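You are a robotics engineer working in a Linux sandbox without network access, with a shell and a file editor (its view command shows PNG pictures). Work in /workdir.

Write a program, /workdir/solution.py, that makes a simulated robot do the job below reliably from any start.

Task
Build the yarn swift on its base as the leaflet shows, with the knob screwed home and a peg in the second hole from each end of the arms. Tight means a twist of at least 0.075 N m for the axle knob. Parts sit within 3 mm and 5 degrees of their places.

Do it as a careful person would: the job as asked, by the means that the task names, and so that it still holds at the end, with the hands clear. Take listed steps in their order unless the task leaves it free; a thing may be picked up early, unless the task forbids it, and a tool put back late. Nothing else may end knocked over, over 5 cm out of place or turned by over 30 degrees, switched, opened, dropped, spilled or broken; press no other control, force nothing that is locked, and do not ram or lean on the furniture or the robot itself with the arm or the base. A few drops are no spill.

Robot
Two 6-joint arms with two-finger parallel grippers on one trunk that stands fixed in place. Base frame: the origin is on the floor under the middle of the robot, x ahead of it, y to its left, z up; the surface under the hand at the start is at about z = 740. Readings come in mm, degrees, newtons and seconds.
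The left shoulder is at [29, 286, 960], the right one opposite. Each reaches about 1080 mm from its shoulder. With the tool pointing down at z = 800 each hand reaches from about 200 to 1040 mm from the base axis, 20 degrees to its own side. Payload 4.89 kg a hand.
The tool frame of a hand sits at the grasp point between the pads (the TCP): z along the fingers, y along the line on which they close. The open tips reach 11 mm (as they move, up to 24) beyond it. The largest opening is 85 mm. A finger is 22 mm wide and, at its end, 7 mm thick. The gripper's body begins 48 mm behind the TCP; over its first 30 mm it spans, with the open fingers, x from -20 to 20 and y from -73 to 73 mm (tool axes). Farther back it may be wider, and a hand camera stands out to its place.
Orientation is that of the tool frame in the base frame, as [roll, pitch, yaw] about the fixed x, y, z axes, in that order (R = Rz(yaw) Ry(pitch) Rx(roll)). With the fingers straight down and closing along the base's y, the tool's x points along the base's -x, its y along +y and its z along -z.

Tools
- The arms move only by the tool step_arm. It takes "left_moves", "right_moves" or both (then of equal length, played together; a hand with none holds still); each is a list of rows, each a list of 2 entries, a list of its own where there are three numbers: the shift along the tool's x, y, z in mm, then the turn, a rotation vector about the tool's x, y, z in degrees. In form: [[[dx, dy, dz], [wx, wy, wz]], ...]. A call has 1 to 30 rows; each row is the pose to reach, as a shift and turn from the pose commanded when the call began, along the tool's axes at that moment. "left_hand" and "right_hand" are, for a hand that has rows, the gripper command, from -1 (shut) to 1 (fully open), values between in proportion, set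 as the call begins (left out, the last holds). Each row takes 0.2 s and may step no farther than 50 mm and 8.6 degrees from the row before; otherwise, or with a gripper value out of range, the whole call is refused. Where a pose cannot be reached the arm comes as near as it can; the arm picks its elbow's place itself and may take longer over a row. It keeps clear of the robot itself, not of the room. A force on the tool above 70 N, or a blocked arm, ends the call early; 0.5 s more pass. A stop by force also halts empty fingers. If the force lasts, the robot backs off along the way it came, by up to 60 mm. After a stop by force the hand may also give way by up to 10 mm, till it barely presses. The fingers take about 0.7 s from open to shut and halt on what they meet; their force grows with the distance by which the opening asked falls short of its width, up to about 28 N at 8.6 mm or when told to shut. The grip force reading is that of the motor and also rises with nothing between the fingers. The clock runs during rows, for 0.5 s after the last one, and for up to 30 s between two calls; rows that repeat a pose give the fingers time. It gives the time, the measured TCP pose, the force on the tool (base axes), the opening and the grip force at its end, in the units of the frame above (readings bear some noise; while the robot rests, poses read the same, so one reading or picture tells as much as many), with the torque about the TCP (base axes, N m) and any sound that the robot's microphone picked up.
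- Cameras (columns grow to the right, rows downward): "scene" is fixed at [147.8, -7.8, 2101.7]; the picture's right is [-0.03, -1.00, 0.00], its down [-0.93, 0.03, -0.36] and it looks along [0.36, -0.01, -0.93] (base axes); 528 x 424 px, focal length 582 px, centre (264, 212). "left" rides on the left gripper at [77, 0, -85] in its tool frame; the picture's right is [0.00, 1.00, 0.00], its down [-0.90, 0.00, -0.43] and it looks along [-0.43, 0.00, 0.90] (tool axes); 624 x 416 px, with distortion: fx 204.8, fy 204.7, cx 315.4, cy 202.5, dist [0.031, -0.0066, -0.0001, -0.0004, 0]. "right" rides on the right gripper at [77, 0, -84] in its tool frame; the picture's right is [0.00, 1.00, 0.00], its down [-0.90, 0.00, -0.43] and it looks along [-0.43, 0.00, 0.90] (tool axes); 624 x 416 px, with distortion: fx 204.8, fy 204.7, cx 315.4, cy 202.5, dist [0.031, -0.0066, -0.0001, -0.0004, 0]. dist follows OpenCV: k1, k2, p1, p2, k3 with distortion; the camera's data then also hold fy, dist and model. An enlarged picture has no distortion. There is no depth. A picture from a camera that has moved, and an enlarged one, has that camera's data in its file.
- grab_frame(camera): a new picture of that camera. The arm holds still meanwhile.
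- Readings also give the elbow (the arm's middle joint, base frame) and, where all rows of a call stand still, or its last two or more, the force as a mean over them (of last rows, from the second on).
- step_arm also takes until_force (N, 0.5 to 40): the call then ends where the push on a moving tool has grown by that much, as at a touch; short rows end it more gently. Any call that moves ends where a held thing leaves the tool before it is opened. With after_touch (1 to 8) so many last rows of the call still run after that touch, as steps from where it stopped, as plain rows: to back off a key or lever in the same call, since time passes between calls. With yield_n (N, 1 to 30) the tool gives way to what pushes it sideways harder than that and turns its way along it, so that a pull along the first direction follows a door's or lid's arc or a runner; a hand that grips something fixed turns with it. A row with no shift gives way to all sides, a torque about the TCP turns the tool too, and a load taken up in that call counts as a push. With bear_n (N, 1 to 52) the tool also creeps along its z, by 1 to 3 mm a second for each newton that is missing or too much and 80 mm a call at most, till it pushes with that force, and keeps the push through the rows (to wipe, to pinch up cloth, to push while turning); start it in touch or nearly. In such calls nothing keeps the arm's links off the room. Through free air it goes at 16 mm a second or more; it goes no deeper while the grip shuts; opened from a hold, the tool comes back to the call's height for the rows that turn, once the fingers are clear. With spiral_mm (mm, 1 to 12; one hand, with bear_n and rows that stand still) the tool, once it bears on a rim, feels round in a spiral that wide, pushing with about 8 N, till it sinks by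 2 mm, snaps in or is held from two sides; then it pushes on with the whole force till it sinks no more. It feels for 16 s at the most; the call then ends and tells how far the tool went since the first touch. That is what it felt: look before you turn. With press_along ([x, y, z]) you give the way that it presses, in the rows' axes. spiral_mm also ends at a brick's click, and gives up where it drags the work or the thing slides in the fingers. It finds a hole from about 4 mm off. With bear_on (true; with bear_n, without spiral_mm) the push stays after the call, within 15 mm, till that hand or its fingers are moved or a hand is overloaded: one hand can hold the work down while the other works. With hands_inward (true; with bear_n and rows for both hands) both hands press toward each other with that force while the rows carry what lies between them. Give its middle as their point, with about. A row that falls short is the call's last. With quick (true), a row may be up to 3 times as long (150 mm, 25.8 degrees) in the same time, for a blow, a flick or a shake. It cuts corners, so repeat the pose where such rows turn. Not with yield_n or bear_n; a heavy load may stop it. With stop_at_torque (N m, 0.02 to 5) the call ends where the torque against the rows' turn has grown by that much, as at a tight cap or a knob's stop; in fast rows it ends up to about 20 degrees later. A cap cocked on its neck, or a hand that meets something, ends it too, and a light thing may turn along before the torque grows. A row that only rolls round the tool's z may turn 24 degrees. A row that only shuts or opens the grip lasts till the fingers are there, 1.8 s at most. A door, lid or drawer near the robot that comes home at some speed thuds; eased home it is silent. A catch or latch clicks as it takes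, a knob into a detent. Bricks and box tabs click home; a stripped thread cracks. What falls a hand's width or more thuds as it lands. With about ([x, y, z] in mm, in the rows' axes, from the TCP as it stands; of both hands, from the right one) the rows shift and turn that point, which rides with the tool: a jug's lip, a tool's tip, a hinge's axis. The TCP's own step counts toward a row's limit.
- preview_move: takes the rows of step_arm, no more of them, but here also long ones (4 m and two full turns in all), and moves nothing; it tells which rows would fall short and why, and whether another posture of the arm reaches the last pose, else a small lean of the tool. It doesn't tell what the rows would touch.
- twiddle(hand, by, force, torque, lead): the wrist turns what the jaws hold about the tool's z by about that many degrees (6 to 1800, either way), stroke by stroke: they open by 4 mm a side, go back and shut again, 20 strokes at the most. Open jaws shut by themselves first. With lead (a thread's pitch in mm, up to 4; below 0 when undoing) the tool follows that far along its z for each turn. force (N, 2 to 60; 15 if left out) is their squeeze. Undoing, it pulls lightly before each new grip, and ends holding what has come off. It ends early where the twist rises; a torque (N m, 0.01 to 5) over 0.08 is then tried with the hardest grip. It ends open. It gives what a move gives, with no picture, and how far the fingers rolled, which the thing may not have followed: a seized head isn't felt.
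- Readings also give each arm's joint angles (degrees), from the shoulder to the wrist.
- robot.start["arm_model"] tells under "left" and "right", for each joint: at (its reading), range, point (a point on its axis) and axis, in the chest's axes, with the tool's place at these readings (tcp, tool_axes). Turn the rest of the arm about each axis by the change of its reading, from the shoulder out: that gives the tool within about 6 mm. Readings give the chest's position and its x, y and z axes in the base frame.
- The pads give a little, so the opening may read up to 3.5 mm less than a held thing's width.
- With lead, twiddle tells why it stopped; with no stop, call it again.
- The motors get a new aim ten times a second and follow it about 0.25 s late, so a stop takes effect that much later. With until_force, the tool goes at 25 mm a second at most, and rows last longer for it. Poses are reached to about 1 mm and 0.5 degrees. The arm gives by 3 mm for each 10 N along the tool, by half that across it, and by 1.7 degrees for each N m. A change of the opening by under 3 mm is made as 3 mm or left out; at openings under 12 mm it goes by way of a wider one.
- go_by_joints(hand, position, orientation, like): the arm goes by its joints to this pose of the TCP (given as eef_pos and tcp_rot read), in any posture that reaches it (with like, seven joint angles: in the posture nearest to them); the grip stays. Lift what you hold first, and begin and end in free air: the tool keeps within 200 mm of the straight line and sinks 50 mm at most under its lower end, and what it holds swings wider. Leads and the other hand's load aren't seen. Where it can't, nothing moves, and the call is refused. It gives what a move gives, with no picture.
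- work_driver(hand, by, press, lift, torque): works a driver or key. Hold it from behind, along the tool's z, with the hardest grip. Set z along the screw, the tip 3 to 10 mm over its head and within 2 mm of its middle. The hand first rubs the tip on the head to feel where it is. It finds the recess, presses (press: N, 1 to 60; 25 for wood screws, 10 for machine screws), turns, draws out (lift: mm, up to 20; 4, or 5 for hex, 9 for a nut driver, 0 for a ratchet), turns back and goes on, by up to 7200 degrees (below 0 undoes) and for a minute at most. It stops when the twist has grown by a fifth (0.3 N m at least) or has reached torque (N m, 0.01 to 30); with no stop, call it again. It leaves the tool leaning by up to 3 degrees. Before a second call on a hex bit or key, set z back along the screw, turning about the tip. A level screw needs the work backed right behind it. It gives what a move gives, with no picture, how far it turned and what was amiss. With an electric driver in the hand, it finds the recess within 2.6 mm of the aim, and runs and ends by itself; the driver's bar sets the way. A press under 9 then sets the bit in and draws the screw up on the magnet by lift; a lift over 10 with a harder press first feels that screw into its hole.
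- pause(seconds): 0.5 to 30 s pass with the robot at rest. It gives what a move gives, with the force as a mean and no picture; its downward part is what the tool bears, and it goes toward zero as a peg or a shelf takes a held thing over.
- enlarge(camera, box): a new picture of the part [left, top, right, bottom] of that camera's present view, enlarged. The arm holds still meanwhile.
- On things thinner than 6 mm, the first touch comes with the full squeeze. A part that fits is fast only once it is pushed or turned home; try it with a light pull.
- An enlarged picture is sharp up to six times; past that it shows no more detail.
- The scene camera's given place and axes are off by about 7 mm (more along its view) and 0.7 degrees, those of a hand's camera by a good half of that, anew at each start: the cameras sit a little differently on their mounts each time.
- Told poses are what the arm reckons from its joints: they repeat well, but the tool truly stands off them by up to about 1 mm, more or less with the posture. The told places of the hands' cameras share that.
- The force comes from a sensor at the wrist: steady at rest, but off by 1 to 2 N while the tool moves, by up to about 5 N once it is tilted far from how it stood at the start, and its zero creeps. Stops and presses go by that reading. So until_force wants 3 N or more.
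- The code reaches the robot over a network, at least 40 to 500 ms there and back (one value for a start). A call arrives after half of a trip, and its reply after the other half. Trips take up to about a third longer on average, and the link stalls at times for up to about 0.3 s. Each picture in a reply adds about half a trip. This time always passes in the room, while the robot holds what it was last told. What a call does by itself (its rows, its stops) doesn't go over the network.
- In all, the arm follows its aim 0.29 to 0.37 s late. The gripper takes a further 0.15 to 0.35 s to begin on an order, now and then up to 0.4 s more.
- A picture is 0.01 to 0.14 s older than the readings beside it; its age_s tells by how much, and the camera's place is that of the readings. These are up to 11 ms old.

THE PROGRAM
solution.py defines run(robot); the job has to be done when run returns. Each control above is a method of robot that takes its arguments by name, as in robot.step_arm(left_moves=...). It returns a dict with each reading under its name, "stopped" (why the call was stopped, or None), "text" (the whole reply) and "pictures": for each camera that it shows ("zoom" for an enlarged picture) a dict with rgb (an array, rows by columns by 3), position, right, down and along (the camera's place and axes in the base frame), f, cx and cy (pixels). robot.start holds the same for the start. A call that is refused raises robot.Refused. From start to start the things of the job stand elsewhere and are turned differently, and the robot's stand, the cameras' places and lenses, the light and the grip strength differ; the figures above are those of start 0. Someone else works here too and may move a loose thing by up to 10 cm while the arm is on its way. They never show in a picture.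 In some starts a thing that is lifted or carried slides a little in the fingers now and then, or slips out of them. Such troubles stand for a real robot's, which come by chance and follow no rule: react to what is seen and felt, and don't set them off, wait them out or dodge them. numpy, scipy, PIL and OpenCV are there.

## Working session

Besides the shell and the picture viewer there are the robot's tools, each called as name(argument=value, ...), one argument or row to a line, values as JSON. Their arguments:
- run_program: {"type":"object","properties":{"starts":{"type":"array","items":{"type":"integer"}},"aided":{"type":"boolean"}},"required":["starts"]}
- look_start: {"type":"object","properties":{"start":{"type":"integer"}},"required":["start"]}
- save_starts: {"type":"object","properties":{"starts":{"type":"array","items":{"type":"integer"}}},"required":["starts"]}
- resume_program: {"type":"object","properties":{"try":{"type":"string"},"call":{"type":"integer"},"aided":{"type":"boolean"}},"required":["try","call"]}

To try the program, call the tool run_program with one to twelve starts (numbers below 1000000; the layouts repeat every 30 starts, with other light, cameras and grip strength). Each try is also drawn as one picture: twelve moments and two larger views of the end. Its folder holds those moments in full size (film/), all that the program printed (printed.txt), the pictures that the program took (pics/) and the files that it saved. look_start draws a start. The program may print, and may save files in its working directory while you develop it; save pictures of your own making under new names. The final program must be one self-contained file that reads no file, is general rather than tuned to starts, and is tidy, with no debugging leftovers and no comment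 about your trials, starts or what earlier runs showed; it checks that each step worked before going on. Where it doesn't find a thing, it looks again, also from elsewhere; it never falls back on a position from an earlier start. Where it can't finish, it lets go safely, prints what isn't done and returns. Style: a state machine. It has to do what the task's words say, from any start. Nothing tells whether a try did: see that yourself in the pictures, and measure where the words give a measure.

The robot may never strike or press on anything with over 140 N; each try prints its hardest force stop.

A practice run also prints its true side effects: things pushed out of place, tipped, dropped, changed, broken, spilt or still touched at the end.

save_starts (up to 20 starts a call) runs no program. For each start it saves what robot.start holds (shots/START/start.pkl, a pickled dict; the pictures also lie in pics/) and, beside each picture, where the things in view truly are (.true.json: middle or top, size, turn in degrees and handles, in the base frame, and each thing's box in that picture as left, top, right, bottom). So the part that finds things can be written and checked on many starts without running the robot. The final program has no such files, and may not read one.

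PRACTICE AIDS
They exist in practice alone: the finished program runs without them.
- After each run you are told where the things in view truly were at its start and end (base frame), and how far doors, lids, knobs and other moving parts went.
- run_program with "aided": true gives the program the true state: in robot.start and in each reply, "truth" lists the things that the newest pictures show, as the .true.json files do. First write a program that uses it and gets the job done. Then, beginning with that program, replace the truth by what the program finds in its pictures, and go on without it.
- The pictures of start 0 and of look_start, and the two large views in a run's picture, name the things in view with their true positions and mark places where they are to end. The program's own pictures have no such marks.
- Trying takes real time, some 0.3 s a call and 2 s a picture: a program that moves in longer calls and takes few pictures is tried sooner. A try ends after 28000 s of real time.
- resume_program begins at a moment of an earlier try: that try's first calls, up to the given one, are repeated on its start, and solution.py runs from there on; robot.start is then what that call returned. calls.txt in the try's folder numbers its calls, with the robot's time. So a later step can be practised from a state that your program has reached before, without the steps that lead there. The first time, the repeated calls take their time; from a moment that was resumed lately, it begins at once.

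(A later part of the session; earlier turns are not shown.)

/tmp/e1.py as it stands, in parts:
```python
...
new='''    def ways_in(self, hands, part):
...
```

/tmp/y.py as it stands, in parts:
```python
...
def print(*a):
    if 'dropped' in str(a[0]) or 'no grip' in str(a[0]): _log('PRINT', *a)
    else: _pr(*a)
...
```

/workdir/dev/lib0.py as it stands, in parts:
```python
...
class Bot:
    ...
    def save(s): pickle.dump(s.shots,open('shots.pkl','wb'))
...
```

```bash
cd /workdir; cat dev/build.sh; dev/build.sh final; wc solution.py; grep -n -i -E "hook|truth|log\.txt|pickle|open\(" solution.py | head; diff -r src /tmp/src_032 && echo same
```

```text
#!/bin/sh
cd /workdir
if [ "$1" = final ]; then cat src/*.py > solution.py; else cat src/*.py dev/hook.py $1 > solution.py; fi
python -c "import ast;ast.parse(open('solution.py').read())" && wc -l solution.py
1916 solution.py
 1916 12430 99343 solution.py
same
```

run_program(
  starts=[20,21,22,23,24,25,26,27,28,29],
)

```text
start 20: the program ran to its end; ended at 902 s after 418 calls; force stops 0; side effects: none; picture: runs/033_start20/film.png
truly, at the start (base frame, mm): cross foot middle [654.0, 176.0, 760.0], turned -4.0 degrees; swift hub middle [513.0, -354.0, 765.0], turned 30.0 degrees; swift arm middle [643.0, 242.0, 758.0], turned -4.0 degrees; swift arm middle [647.0, 305.0, 758.0], turned -4.0 degrees; skein peg middle [747.0, -301.0, 807.0], turned -90.0 degrees; yarn rest middle [613.0, -341.0, 755.0], turned 70.0 degrees; skein peg middle [747.0, -347.0, 807.0], turned -90.0 degrees; yarn rest middle [604.0, -410.0, 755.0], turned -90.0 degrees; skein peg middle [747.0, -393.0, 807.0], turned -90.0 degrees; yarn rest middle [685.0, -334.0, 755.0], turned 86.0 degrees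; skein peg middle [747.0, -439.0, 807.0], turned -90.0 degrees; yarn rest middle [662.0, -443.0, 755.0], turned 85.0 degrees; axle knob middle [532.0, -415.0, 758.0], turned -90.0 degrees; arm board middle [643.0, 237.0, 746.0], turned -94.0 degrees; swift base middle [652.0, -50.0, 786.0], turned -90.0 degrees; fittings board middle [632.0, -370.0, 754.0], turned -90.0 degrees
truly, at the end (base frame, mm): cross foot middle [652.0, -50.0, 752.0], turned 0.0 degrees; swift hub middle [652.0, -50.0, 781.0], turned 74.0 degrees; swift arm middle [652.0, -50.0, 809.0], turned -45.0 degrees; swift arm middle [652.0, -50.0, 809.0], turned 44.0 degrees; skein peg middle [559.0, -141.0, 858.0], turned -81.0 degrees; yarn rest middle [743.0, -142.0, 826.0], turned 32.0 degrees; skein peg middle [561.0, 42.0, 858.0], turned -56.0 degrees; yarn rest middle [745.0, 41.0, 826.0], turned -133.0 degrees; skein peg middle [745.0, 41.0, 858.0], turned -57.0 degrees; yarn rest middle [559.0, -141.0, 826.0], turned 157.0 degrees; skein peg middle [743.0, -143.0, 858.0], turned -56.0 degrees; yarn rest middle [560.0, 42.0, 826.0], turned 97.0 degrees; axle knob middle [652.0, -50.0, 830.0], turned -53.0 degrees; fittings board middle [632.0, -370.0, 754.0], turned -90.0 degrees
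The yarn swift is built.

start 21: the program ran to its end; ended at 1034 s after 426 calls; force stops 0; side effects: none; picture: runs/033_start21/film.png
truly, at the start (base frame, mm): cross foot middle [722.0, 346.0, 760.0], turned 0.0 degrees; swift hub middle [613.0, -176.0, 765.0], turned -66.0 degrees; swift arm middle [762.0, 414.0, 758.0], turned 0.0 degrees; swift arm middle [761.0, 477.0, 758.0], turned 0.0 degrees; skein peg middle [837.0, -152.0, 807.0], turned -92.0 degrees; yarn rest middle [700.0, -229.0, 755.0], turned 70.0 degrees; skein peg middle [836.0, -198.0, 807.0], turned -92.0 degrees; yarn rest middle [669.0, -289.0, 755.0], turned 176.0 degrees; skein peg middle [834.0, -244.0, 807.0], turned -92.0 degrees; yarn rest middle [772.0, -202.0, 755.0], turned 117.0 degrees; skein peg middle [833.0, -290.0, 807.0], turned -92.0 degrees; yarn rest middle [759.0, -258.0, 755.0], turned -92.0 degrees; axle knob middle [593.0, -267.0, 758.0], turned -9.0 degrees; arm board middle [762.0, 409.0, 746.0], turned -90.0 degrees; fittings board middle [720.0, -217.0, 754.0], turned -92.0 degrees; swift base middle [752.0, 100.0, 786.0], turned -90.0 degrees
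truly, at the end (base frame, mm): cross foot middle [752.0, 100.0, 752.0], turned 0.0 degrees; swift hub middle [752.0, 100.0, 781.0], turned -60.0 degrees; swift arm middle [752.0, 100.0, 809.0], turned -46.0 degrees; swift arm middle [752.0, 100.0, 809.0], turned 44.0 degrees; skein peg middle [659.0, 10.0, 858.0], turned -78.0 degrees; yarn rest middle [845.0, 191.0, 826.0], turned 34.0 degrees; skein peg middle [662.0, 193.0, 858.0], turned -80.0 degrees; yarn rest middle [842.0, 7.0, 826.0], turned -86.0 degrees; skein peg middle [842.0, 7.0, 858.0], turned -80.0 degrees; yarn rest middle [658.0, 10.0, 826.0], turned 154.0 degrees; skein peg middle [845.0, 191.0, 858.0], turned -51.0 degrees; yarn rest middle [663.0, 193.0, 826.0], turned -90.0 degrees; axle knob middle [752.0, 100.0, 830.0], turned 25.0 degrees
The yarn swift is built.

start 22: the program ran to its end; ended at 1035 s after 424 calls; force stops 0; side effects: none; picture: runs/033_start22/film.png
truly, at the start (base frame, mm): cross foot middle [582.0, 250.0, 760.0], turned 2.0 degrees; swift hub middle [453.0, -327.0, 765.0], turned 63.0 degrees; swift arm middle [619.0, 319.0, 758.0], turned 2.0 degrees; swift arm middle [617.0, 382.0, 758.0], turned 2.0 degrees; skein peg middle [688.0, -279.0, 807.0], turned -88.0 degrees; yarn rest middle [546.0, -312.0, 755.0], turned -88.0 degrees; skein peg middle [689.0, -325.0, 807.0], turned -88.0 degrees; yarn rest middle [506.0, -405.0, 755.0], turned 95.0 degrees; skein peg middle [691.0, -371.0, 807.0], turned -88.0 degrees; yarn rest middle [613.0, -319.0, 755.0], turned -114.0 degrees; skein peg middle [692.0, -416.0, 807.0], turned -88.0 degrees; yarn rest middle [617.0, -413.0, 755.0], turned -31.0 degrees; axle knob middle [455.0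, -432.0, 758.0], turned 1.0 degrees; fittings board middle [575.0, -351.0, 754.0], turned -88.0 degrees; arm board middle [620.0, 314.0, 746.0], turned -88.0 degrees; swift leaflet middle [890.0, -145.0, 873.0], turned -91.0 degrees
truly, at the end (base frame, mm): cross foot middle [602.0, -50.0, 752.0], turned 0.0 degrees; swift hub middle [603.0, -49.0, 781.0], turned 90.0 degrees; swift arm middle [603.0, -50.0, 809.0], turned -44.0 degrees; swift arm middle [603.0, -50.0, 809.0], turned 46.0 degrees; skein peg middle [513.0, -143.0, 858.0], turned -78.0 degrees; yarn rest middle [693.0, 44.0, 826.0], turned -130.0 degrees; skein peg middle [510.0, 41.0, 858.0], turned -55.0 degrees; yarn rest middle [697.0, -140.0, 826.0], turned 70.0 degrees; skein peg middle [696.0, -140.0, 858.0], turned -78.0 degrees; yarn rest middle [511.0, 41.0, 826.0], turned -157.0 degrees; skein peg middle [693.0, 44.0, 858.0], turned -33.0 degrees; yarn rest middle [513.0, -143.0, 826.0], turned 34.0 degrees; axle knob middle [603.0, -50.0, 830.0], turned 40.0 degrees; fittings board middle [575.0, -351.0, 754.0], turned -88.0 degrees; arm board middle [620.0, 314.0, 746.0], turned -88.0 degrees
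The yarn swift is built.

start 23: the program ran to its end; ended at 1017 s after 458 calls; force stops 0; side effects: none; picture: runs/033_start23/film.png
truly, at the start (base frame, mm): cross foot middle [660.0, 263.0, 760.0], turned 3.0 degrees; swift hub middle [574.0, -289.0, 765.0], turned -83.0 degrees; swift arm middle [697.0, 332.0, 758.0], turned 3.0 degrees; swift arm middle [694.0, 394.0, 758.0], turned 3.0 degrees; skein peg middle [785.0, -245.0, 807.0], turned -83.0 degrees; yarn rest middle [636.0, -286.0, 755.0], turned -111.0 degrees; skein peg middle [790.0, -291.0, 807.0], turned -83.0 degrees; yarn rest middle [656.0, -370.0, 755.0], turned -83.0 degrees; skein peg middle [796.0, -336.0, 807.0], turned -83.0 degrees; yarn rest middle [714.0, -283.0, 755.0], turned -83.0 degrees; skein peg middle [801.0, -382.0, 807.0], turned -83.0 degrees; yarn rest middle [723.0, -362.0, 755.0], turned -83.0 degrees; axle knob middle [570.0, -403.0, 758.0], turned 63.0 degrees; fittings board middle [679.0, -327.0, 754.0], turned -83.0 degrees; swift base middle [702.0, 0.0, 786.0], turned -90.0 degrees; arm board middle [697.0, 327.0, 746.0], turned -87.0 degrees
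truly, at the end (base frame, mm): cross foot middle [702.0, 0.0, 752.0], turned 0.0 degrees; swift hub middle [702.0, 0.0, 781.0], turned -71.0 degrees; swift arm middle [702.0, 0.0, 809.0], turned -46.0 degrees; swift arm middle [702.0, 0.0, 809.0], turned 44.0 degrees; skein peg middle [608.0, -89.0, 858.0], turned -80.0 degrees; yarn rest middle [796.0, 91.0, 826.0], turned -28.0 degrees; skein peg middle [793.0, -93.0, 858.0], turned -90.0 degrees; yarn rest middle [793.0, -93.0, 826.0], turned -150.0 degrees; skein peg middle [796.0, 90.0, 858.0], turned -56.0 degrees; yarn rest middle [608.0, -89.0, 826.0], turned -47.0 degrees; skein peg middle [611.0, 93.0, 858.0], turned -35.0 degrees; yarn rest middle [610.0, 93.0, 826.0], turned -119.0 degrees; axle knob middle [702.0, 0.0, 830.0], turned 99.0 degrees
The yarn swift is built.

start 24: the program ran to its end; ended at 1306 s after 582 calls; force stops 0; side effects: none; picture: runs/033_start24/film.png
truly, at the start (base frame, mm): cross foot middle [573.0, 311.0, 760.0], turned 2.0 degrees; swift hub middle [490.0, -192.0, 765.0], turned -45.0 degrees; swift arm middle [611.0, 379.0, 758.0], turned 2.0 degrees; swift arm middle [609.0, 442.0, 758.0], turned 2.0 degrees; skein peg middle [706.0, -201.0, 807.0], turned -91.0 degrees; yarn rest middle [604.0, -200.0, 755.0], turned 119.0 degrees; skein peg middle [705.0, -247.0, 807.0], turned -91.0 degrees; yarn rest middle [542.0, -283.0, 755.0], turned -108.0 degrees; skein peg middle [704.0, -293.0, 807.0], turned -91.0 degrees; yarn rest middle [469.0, -299.0, 755.0], turned -32.0 degrees; skein peg middle [703.0, -339.0, 807.0], turned -91.0 degrees; yarn rest middle [629.0, -308.0, 755.0], turned -91.0 degrees; axle knob middle [444.0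, -381.0, 752.0], turned -49.0 degrees; swift base middle [602.0, 50.0, 786.0], turned -90.0 degrees; fittings board middle [590.0, -267.0, 754.0], turned -91.0 degrees; arm board middle [611.0, 374.0, 746.0], turned -88.0 degrees
truly, at the end (base frame, mm): cross foot middle [602.0, 50.0, 752.0], turned 0.0 degrees; swift hub middle [602.0, 51.0, 781.0], turned -11.0 degrees; swift arm middle [602.0, 50.0, 809.0], turned -44.0 degrees; swift arm middle [602.0, 50.0, 809.0], turned 46.0 degrees; skein peg middle [511.0, -43.0, 858.0], turned -78.0 degrees; yarn rest middle [511.0, -43.0, 826.0], turned -161.0 degrees; skein peg middle [509.0, 141.0, 858.0], turned -56.0 degrees; yarn rest middle [695.0, -40.0, 826.0], turned -152.0 degrees; skein peg middle [695.0, -41.0, 858.0], turned -99.0 degrees; yarn rest middle [693.0, 143.0, 826.0], turned -95.0 degrees; skein peg middle [693.0, 143.0, 858.0], turned -78.0 degrees; yarn rest middle [510.0, 141.0, 826.0], turned -113.0 degrees; axle knob middle [602.0, 50.0, 830.0], turned 87.0 degrees; arm board middle [611.0, 374.0, 746.0], turned -88.0 degrees; fittings board middle [590.0, -267.0, 754.0], turned -91.0 degrees
hub: the right hand was stopped: stopped in row 8 (right hand): the held thing left the tool; the commanded pose is now the measured one
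lower arm: the left hand was stopped: stopped in row 11 (left hand): the held thing left the tool; the commanded pose is now the measured one
The yarn swift is built.

start 25: the program ran to its end; ended at 1114 s after 448 calls; force stops 0; side effects: none; picture: runs/033_start25/film.png
truly, at the start (base frame, mm): cross foot middle [593.0, 207.0, 760.0], turned 0.0 degrees; swift hub middle [512.0, -315.0, 765.0], turned 105.0 degrees; swift arm middle [633.0, 274.0, 758.0], turned 0.0 degrees; swift arm middle [633.0, 337.0, 758.0], turned 0.0 degrees; skein peg middle [729.0, -291.0, 807.0], turned -82.0 degrees; yarn rest middle [591.0, -339.0, 755.0], turned -82.0 degrees; skein peg middle [735.0, -337.0, 807.0], turned -82.0 degrees; yarn rest middle [621.0, -443.0, 755.0], turned -83.0 degrees; skein peg middle [741.0, -382.0, 807.0], turned -82.0 degrees; yarn rest middle [650.0, -317.0, 755.0], turned 38.0 degrees; skein peg middle [747.0, -428.0, 807.0], turned -82.0 degrees; yarn rest middle [669.0, -409.0, 755.0], turned -82.0 degrees; axle knob middle [559.0, -419.0, 758.0], turned -152.0 degrees; fittings board middle [624.0, -375.0, 754.0], turned -82.0 degrees; swift base middle [652.0, -50.0, 786.0], turned -90.0 degrees; arm board middle [633.0, 269.0, 746.0], turned -90.0 degrees
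truly, at the end (base frame, mm): cross foot middle [652.0, -49.0, 752.0], turned 0.0 degrees; swift hub middle [652.0, -49.0, 781.0], turned 138.0 degrees; swift arm middle [652.0, -50.0, 809.0], turned -45.0 degrees; swift arm middle [652.0, -50.0, 809.0], turned 45.0 degrees; skein peg middle [744.0, 42.0, 858.0], turned -81.0 degrees; yarn rest middle [744.0, 42.0, 826.0], turned -150.0 degrees; skein peg middle [743.0, -142.0, 858.0], turned -79.0 degrees; yarn rest middle [743.0, -142.0, 826.0], turned -125.0 degrees; skein peg middle [560.0, 42.0, 858.0], turned -56.0 degrees; yarn rest middle [560.0, 42.0, 826.0], turned -8.0 degrees; skein peg middle [559.0, -141.0, 858.0], turned -57.0 degrees; yarn rest middle [559.0, -142.0, 826.0], turned -28.0 degrees; axle knob middle [652.0, -50.0, 830.0], turned -98.0 degrees; fittings board middle [624.0, -375.0, 754.0], turned -82.0 degrees
The yarn swift is built.

start 26: the program ran to its end; ended at 1020 s after 428 calls; force stops 0; side effects: none; picture: runs/033_start26/film.png
truly, at the start (base frame, mm): cross foot middle [651.0, 246.0, 762.0], turned -169.0 degrees; swift hub middle [509.0, -279.0, 765.0], turned -85.0 degrees; swift arm middle [647.0, 355.0, 758.0], turned -7.0 degrees; swift arm middle [655.0, 418.0, 758.0], turned -7.0 degrees; skein peg middle [722.0, -243.0, 807.0], turned -85.0 degrees; yarn rest middle [577.0, -250.0, 755.0], turned 162.0 degrees; skein peg middle [725.0, -289.0, 807.0], turned -85.0 degrees; yarn rest middle [588.0, -363.0, 755.0], turned -85.0 degrees; skein peg middle [729.0, -335.0, 807.0], turned -85.0 degrees; yarn rest middle [649.0, -278.0, 755.0], turned -85.0 degrees; skein peg middle [733.0, -380.0, 807.0], turned -85.0 degrees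; yarn rest middle [643.0, -349.0, 755.0], turned -65.0 degrees; axle knob middle [524.0, -354.0, 758.0], turned 154.0 degrees; fittings board middle [613.0, -321.0, 754.0], turned -85.0 degrees; arm board middle [647.0, 351.0, 746.0], turned -97.0 degrees; swift base middle [652.0, 0.0, 786.0], turned -90.0 degrees
truly, at the end (base frame, mm): cross foot middle [652.0, 0.0, 752.0], turned -180.0 degrees; swift hub middle [652.0, 0.0, 781.0], turned -54.0 degrees; swift arm middle [652.0, 0.0, 809.0], turned -46.0 degrees; swift arm middle [653.0, 1.0, 809.0], turned 44.0 degrees; skein peg middle [559.0, -90.0, 858.0], turned -76.0 degrees; yarn rest middle [743.0, -93.0, 826.0], turned 164.0 degrees; skein peg middle [562.0, 94.0, 858.0], turned -55.0 degrees; yarn rest middle [745.0, 91.0, 826.0], turned -152.0 degrees; skein peg middle [743.0, -93.0, 858.0], turned -77.0 degrees; yarn rest middle [559.0, -90.0, 826.0], turned -39.0 degrees; skein peg middle [745.0, 91.0, 858.0], turned -35.0 degrees; yarn rest middle [563.0, 94.0, 826.0], turned -95.0 degrees; axle knob middle [652.0, 0.0, 830.0], turned -152.0 degrees; arm board middle [647.0, 351.0, 746.0], turned -97.0 degrees; fittings board middle [613.0, -321.0, 754.0], turned -85.0 degrees
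The yarn swift is built.

start 27: the program ran to its end; ended at 1084 s after 428 calls; force stops 0; side effects: none; picture: runs/033_start27/film.png
truly, at the start (base frame, mm): cross foot middle [771.0, 311.0, 762.0], turned 17.0 degrees; swift hub middle [621.0, -170.0, 765.0], turned -84.0 degrees; swift arm middle [754.0, 414.0, 758.0], turned 4.0 degrees; swift arm middle [749.0, 477.0, 758.0], turned 4.0 degrees; skein peg middle [833.0, -129.0, 807.0], turned -84.0 degrees; yarn rest middle [694.0, -173.0, 755.0], turned -84.0 degrees; skein peg middle [838.0, -175.0, 807.0], turned -84.0 degrees; yarn rest middle [686.0, -292.0, 755.0], turned -154.0 degrees; skein peg middle [843.0, -221.0, 807.0], turned -84.0 degrees; yarn rest middle [751.0, -137.0, 755.0], turned 23.0 degrees; skein peg middle [847.0, -266.0, 807.0], turned -84.0 degrees; yarn rest middle [729.0, -225.0, 755.0], turned 96.0 degrees; axle knob middle [592.0, -281.0, 758.0], turned -33.0 degrees; fittings board middle [726.0, -210.0, 754.0], turned -84.0 degrees; arm board middle [754.0, 410.0, 746.0], turned -86.0 degrees; swift base middle [752.0, 100.0, 786.0], turned -90.0 degrees
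truly, at the end (base frame, mm): cross foot middle [752.0, 100.0, 752.0], turned 0.0 degrees; swift hub middle [752.0, 100.0, 781.0], turned -66.0 degrees; swift arm middle [752.0, 101.0, 809.0], turned -44.0 degrees; swift arm middle [752.0, 101.0, 809.0], turned 46.0 degrees; skein peg middle [843.0, 194.0, 858.0], turned -55.0 degrees; yarn rest middle [843.0, 194.0, 826.0], turned -56.0 degrees; skein peg middle [662.0, 7.0, 858.0], turned -55.0 degrees; yarn rest middle [845.0, 9.0, 826.0], turned 70.0 degrees; skein peg middle [659.0, 192.0, 858.0], turned -80.0 degrees; yarn rest middle [662.0, 7.0, 826.0], turned 31.0 degrees; skein peg middle [845.0, 10.0, 858.0], turned -55.0 degrees; yarn rest middle [658.0, 191.0, 826.0], turned 61.0 degrees; axle knob middle [752.0, 100.0, 830.0], turned 17.0 degrees
The yarn swift is built.

start 28: the program ran to its end; ended at 927 s after 417 calls; force stops 0; side effects: none; picture: runs/033_start28/film.png
truly, at the start (base frame, mm): cross foot middle [566.0, 184.0, 760.0], turned 5.0 degrees; swift hub middle [472.0, -363.0, 765.0], turned -85.0 degrees; swift arm middle [600.0, 254.0, 758.0], turned 5.0 degrees; swift arm middle [595.0, 317.0, 758.0], turned 5.0 degrees; skein peg middle [685.0, -327.0, 807.0], turned -85.0 degrees; yarn rest middle [592.0, -412.0, 755.0], turned 20.0 degrees; skein peg middle [689.0, -373.0, 807.0], turned -85.0 degrees; yarn rest middle [532.0, -430.0, 755.0], turned -108.0 degrees; skein peg middle [692.0, -418.0, 807.0], turned -85.0 degrees; yarn rest middle [621.0, -349.0, 755.0], turned -65.0 degrees; skein peg middle [696.0, -464.0, 807.0], turned -85.0 degrees; yarn rest middle [635.0, -480.0, 755.0], turned 87.0 degrees; axle knob middle [441.0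, -477.0, 758.0], turned 150.0 degrees; fittings board middle [576.0, -405.0, 754.0], turned -85.0 degrees; arm board middle [601.0, 249.0, 746.0], turned -85.0 degrees; swift base middle [602.0, -100.0, 786.0], turned -90.0 degrees
truly, at the end (base frame, mm): cross foot middle [603.0, -100.0, 752.0], turned 0.0 degrees; swift hub middle [603.0, -100.0, 781.0], turned -55.0 degrees; swift arm middle [603.0, -100.0, 809.0], turned -46.0 degrees; swift arm middle [603.0, -100.0, 809.0], turned 44.0 degrees; skein peg middle [694.0, -193.0, 858.0], turned -82.0 degrees; yarn rest middle [694.0, -193.0, 826.0], turned -9.0 degrees; skein peg middle [696.0, -9.0, 858.0], turned -83.0 degrees; yarn rest middle [696.0, -9.0, 826.0], turned -135.0 degrees; skein peg middle [513.0, -6.0, 858.0], turned -57.0 degrees; yarn rest middle [513.0, -7.0, 826.0], turned -85.0 degrees; skein peg middle [510.0, -191.0, 858.0], turned -57.0 degrees; yarn rest middle [509.0, -191.0, 826.0], turned -124.0 degrees; axle knob middle [603.0, -100.0, 830.0], turned -161.0 degrees; fittings board middle [576.0, -405.0, 754.0], turned -85.0 degrees
The yarn swift is built.

start 29: the program ran to its end; ended at 1059 s after 433 calls; force stops 0; side effects: none; picture: runs/033_start29/film.png
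truly, at the start (base frame, mm): cross foot middle [669.0, 193.0, 762.0], turned 20.0 degrees; swift hub middle [582.0, -320.0, 765.0], turned -90.0 degrees; swift arm middle [704.0, 296.0, 758.0], turned 3.0 degrees; swift arm middle [700.0, 359.0, 758.0], turned 3.0 degrees; skein peg middle [797.0, -301.0, 807.0], turned -90.0 degrees; yarn rest middle [654.0, -330.0, 755.0], turned -90.0 degrees; skein peg middle [797.0, -347.0, 807.0], turned -90.0 degrees; yarn rest middle [614.0, -400.0, 755.0], turned 101.0 degrees; skein peg middle [797.0, -393.0, 807.0], turned -90.0 degrees; yarn rest middle [722.0, -330.0, 755.0], turned -90.0 degrees; skein peg middle [797.0, -439.0, 807.0], turned -90.0 degrees; yarn rest middle [722.0, -410.0, 755.0], turned -90.0 degrees; axle knob middle [554.0, -452.0, 758.0], turned -42.0 degrees; fittings board middle [682.0, -370.0, 754.0], turned -90.0 degrees; swift base middle [702.0, -50.0, 786.0], turned -90.0 degrees; arm board middle [704.0, 291.0, 746.0], turned -87.0 degrees
truly, at the end (base frame, mm): cross foot middle [701.0, -48.0, 752.0], turned 0.0 degrees; swift hub middle [701.0, -48.0, 781.0], turned -63.0 degrees; swift arm middle [701.0, -48.0, 809.0], turned -46.0 degrees; swift arm middle [701.0, -48.0, 809.0], turned 44.0 degrees; skein peg middle [607.0, -138.0, 858.0], turned -80.0 degrees; yarn rest middle [791.0, -141.0, 826.0], turned -140.0 degrees; skein peg middle [611.0, 46.0, 858.0], turned -50.0 degrees; yarn rest middle [794.0, 42.0, 826.0], turned 44.0 degrees; skein peg middle [791.0, -141.0, 858.0], turned -35.0 degrees; yarn rest middle [608.0, -138.0, 826.0], turned -56.0 degrees; skein peg middle [794.0, 42.0, 858.0], turned -57.0 degrees; yarn rest middle [611.0, 46.0, 826.0], turned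 -124.0 degrees; axle knob middle [701.0, -48.0, 830.0], turned 9.0 degrees
The yarn swift is built.
```

```bash
cd /workdir; ls runs/033_start24; for s in 20 21 22 23 24 25 26 27 28 29; do echo "== $s"; grep -i twiddle runs/033_start$s/calls.txt | cut -c1-330; done
```

```text
calls.txt
film
film.png
pics
printed.txt
solution.py
== 20
181 394.9 s twiddle
182 460.1 s twiddle
183 495.9 s twiddle
== 21
183 442.0 s twiddle
184 507.2 s twiddle
185 543.7 s twiddle
== 22
183 447.1 s twiddle
184 514.6 s twiddle
185 550.9 s twiddle
== 23
190 429.4 s twiddle
191 495.8 s twiddle
192 532.4 s twiddle
== 24
323 751.8 s twiddle
324 817.8 s twiddle
325 853.6 s twiddle
== 25
185 464.5 s twiddle
186 531.6 s twiddle
187 569.1 s twiddle
== 26
186 436.0 s twiddle
187 501.5 s twiddle
188 537.5 s twiddle
== 27
181 457.9 s twiddle
182 523.2 s twiddle
183 559.7 s twiddle
== 28
182 405.3 s twiddle
183 470.8 s twiddle
184 506.8 s twiddle
== 29
187 458.3 s twiddle
188 523.7 s twiddle
189 559.9 s twiddle
```

View /workdir/runs/033_start24/film.png

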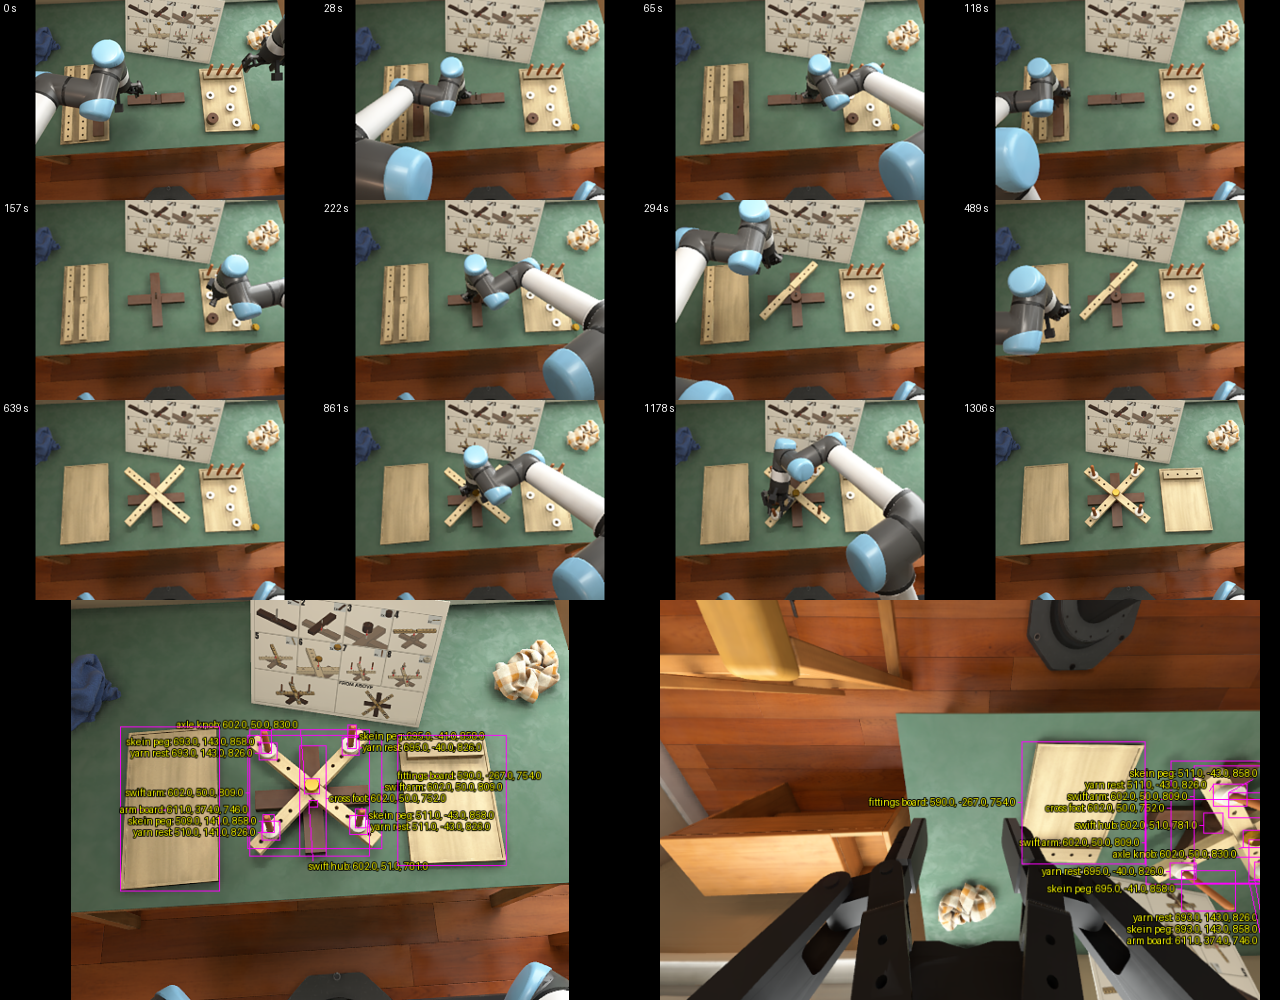

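```bash
cd /workdir; grep -n -i "twiddle" -B14 -A28 src/f_job.py | sed -n 1,140p; grep -h -i "twiddle" -A3 runs/032_start254/log.txt | cut -c1-500 | head -30
```

```text
644-        for bar, end in sorted(ends, key=lambda option: norm(option[1] - helper.home.p) - norm(option[1] - self.hand.home.p))[:2]:
645-            tool = self.world.fingertips(helper, bar, end, [bearing(bar.pose.p - end) + yaw for yaw in (0, -15, 15, -35, 35)], -35)
646-            if tool:
647-                self.helper = helper
648-                self.touch(helper, tool)
649-                helper.follow([helper.aim] * 5, bear_n=HOLD_DOWN, bear_on=True, press_along=(-Z @ helper.aim.R).tolist())
650-                return
651-
652-    def screw(self):
653-        """Turns the knob until it is tight. One that has not gone home before is first backed off."""
654-        hand = self.hand
655-        self.hold_down()
656-        hand.load, self.part.pose = None, self.seat(KNOB)[0]
657-        for by in [-360] * (self.rounds[KNOB, "check"] > 0) + [1080] * 5:
658:            reply = hand.read(self.robot.twiddle(hand=hand.name, by=by, force=15, torque=KNOB_TWIST, lead=KNOB_PITCH * np.sign(by)))
659-            hand.aim = hand.pose
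660-            if hand.opening < 3:
661-                raise Trouble("the knob has left the fingers")
662-            if by > 0 and "torque" in (reply["stopped"] or ""):
663-                self.dismiss_helper()
664-                return self.release
665-        raise Trouble("the knob does not get tight")
666-
667-    def release(self):
668-        self.part.pose = self.seat(self.step)[0]
669-        self.hand.let_go()
670-        return self.check
671-
672-    def seated(self, step, part, views):
673-        """Whether the views show the part in the place of the step."""
674-        if not self.refit(part, views):
675-            return False
676-        seat = self.seat(step)[0]
677-        off, lean = part.pose.p - seat.p, angle_between(part.pose.axis, seat.axis)
678-        if part.kind in ("hub", "rest"):
679-            lean = min(lean, 180 - lean)
680-        skew = abs(wrap(part.pose.yaw - seat.yaw, 180)) if part.kind in BARS else 0
681-        return norm(off[:2]) < 6 and abs(off[2]) < 2.5 and lean < 4 and skew < 10
682-
683-    def check(self):
684-        """Looks whether the part sits where it belongs."""
685-        step = self.step
686-        if not self.seated(step, self.part, self.look_at(self.part)):
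[211 494s]   . twiddle {'hand': 'right', 'by': 1080, 'force': 15, 'torque': 0.12, 'lead': np.float64(1.25)} [802.3, -96.1, 853.8] F [-0.6, -0.1, 0.1] T [0.0, -0.11, -0.01] op 47.9  ['fingers rolled: 1050.0', 'strokes: 7']
[212 560s]   . twiddle {'hand': 'right', 'by': 1080, 'force': 15, 'torque': 0.12, 'lead': np.float64(1.25)} [803.0, -95.3, 852.0] F [-0.1, -0.2, 0.2] T [0.04, -0.02, 0.0] op 48.5  ['fingers rolled: 900.0', 'strokes: 6']
[213 597s]   . twiddle {'hand': 'right', 'by': 1080, 'force': 15, 'torque': 0.12, 'lead': np.float64(1.25)} [802.7, -96.1, 851.7] F [-0.4, -0.1, 0.2] T [0.02, -0.09, 0.01] op 47.9 the twist at the wrist rose to the torque asked for ['fingers rolled: 209.0', 'strokes: 4']
[215 604s] == knob release right pic 63
[218 609s] == knob check right pic 63
[222 613s]   refit knob True s0.83 n202 [0.84, 0.83, 0.43, 0.42] [801.38 -96.81 831.08] y89.0 ax[0. 0.] d [-0.76  0.07  1.17] T[-0.6 -0.8  1.1] y52.0 t0
```

```bash
cd /workdir; ls runs/033_start20/film | head -20; python - <<'E'
from PIL import Image
import glob
ims=[]
for s in range(20,30):
    fs=sorted(glob.glob(f'runs/033_start{s}/film/*'))
    fs=[f for f in fs if f.endswith('.png') or f.endswith('.jpg')]
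    im=Image.open(fs[-1]).convert('RGB'); print(fs[-1],im.size)
    ims.append(im)
w,h=ims[0].size
M=Image.new('RGB',(w*4,h*3))
for i,im in enumerate(ims): M.paste(im.resize((w,h)),((i%4)*w,(i//4)*h))
M.save('/tmp/ends_033.png')
E
```

```text
00_0s.png
01_28s.png
02_54s.png
03_111s.png
04_147s.png
05_186s.png
06_238s.png
07_295s.png
08_460s.png
09_611s.png
10_764s.png
11_902s.png
runs/033_start20/film/11_902s.png (640, 400)
runs/033_start21/film/11_1034s.png (640, 400)
runs/033_start22/film/11_1035s.png (640, 400)
runs/033_start23/film/11_1017s.png (640, 400)
runs/033_start24/film/11_1306s.png (640, 400)
runs/033_start25/film/11_1114s.png (640, 400)
runs/033_start26/film/11_1020s.png (640, 400)
runs/033_start27/film/11_1084s.png (640, 400)
runs/033_start28/film/11_927s.png (640, 400)
runs/033_start29/film/11_1059s.png (640, 400)
```

```bash
cd /workdir; python - <<'E'
from PIL import Image, ImageDraw
import glob
M=Image.new('RGB',(400*4,300*3))
for i,s in enumerate(range(20,30)):
    f=sorted(glob.glob(f'runs/033_start{s}/film/*.png'))[-1]
    im=Image.open(f).convert('RGB').crop((100,40,540,370)).resize((400,300),Image.LANCZOS)
    ImageDraw.Draw(im).text((4,4),str(s),fill=(255,255,0))
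    M.paste(im,((i%4)*400,(i//4)*300))
M.save('/tmp/ends_033.png')
E
```

```text
(no output)
```

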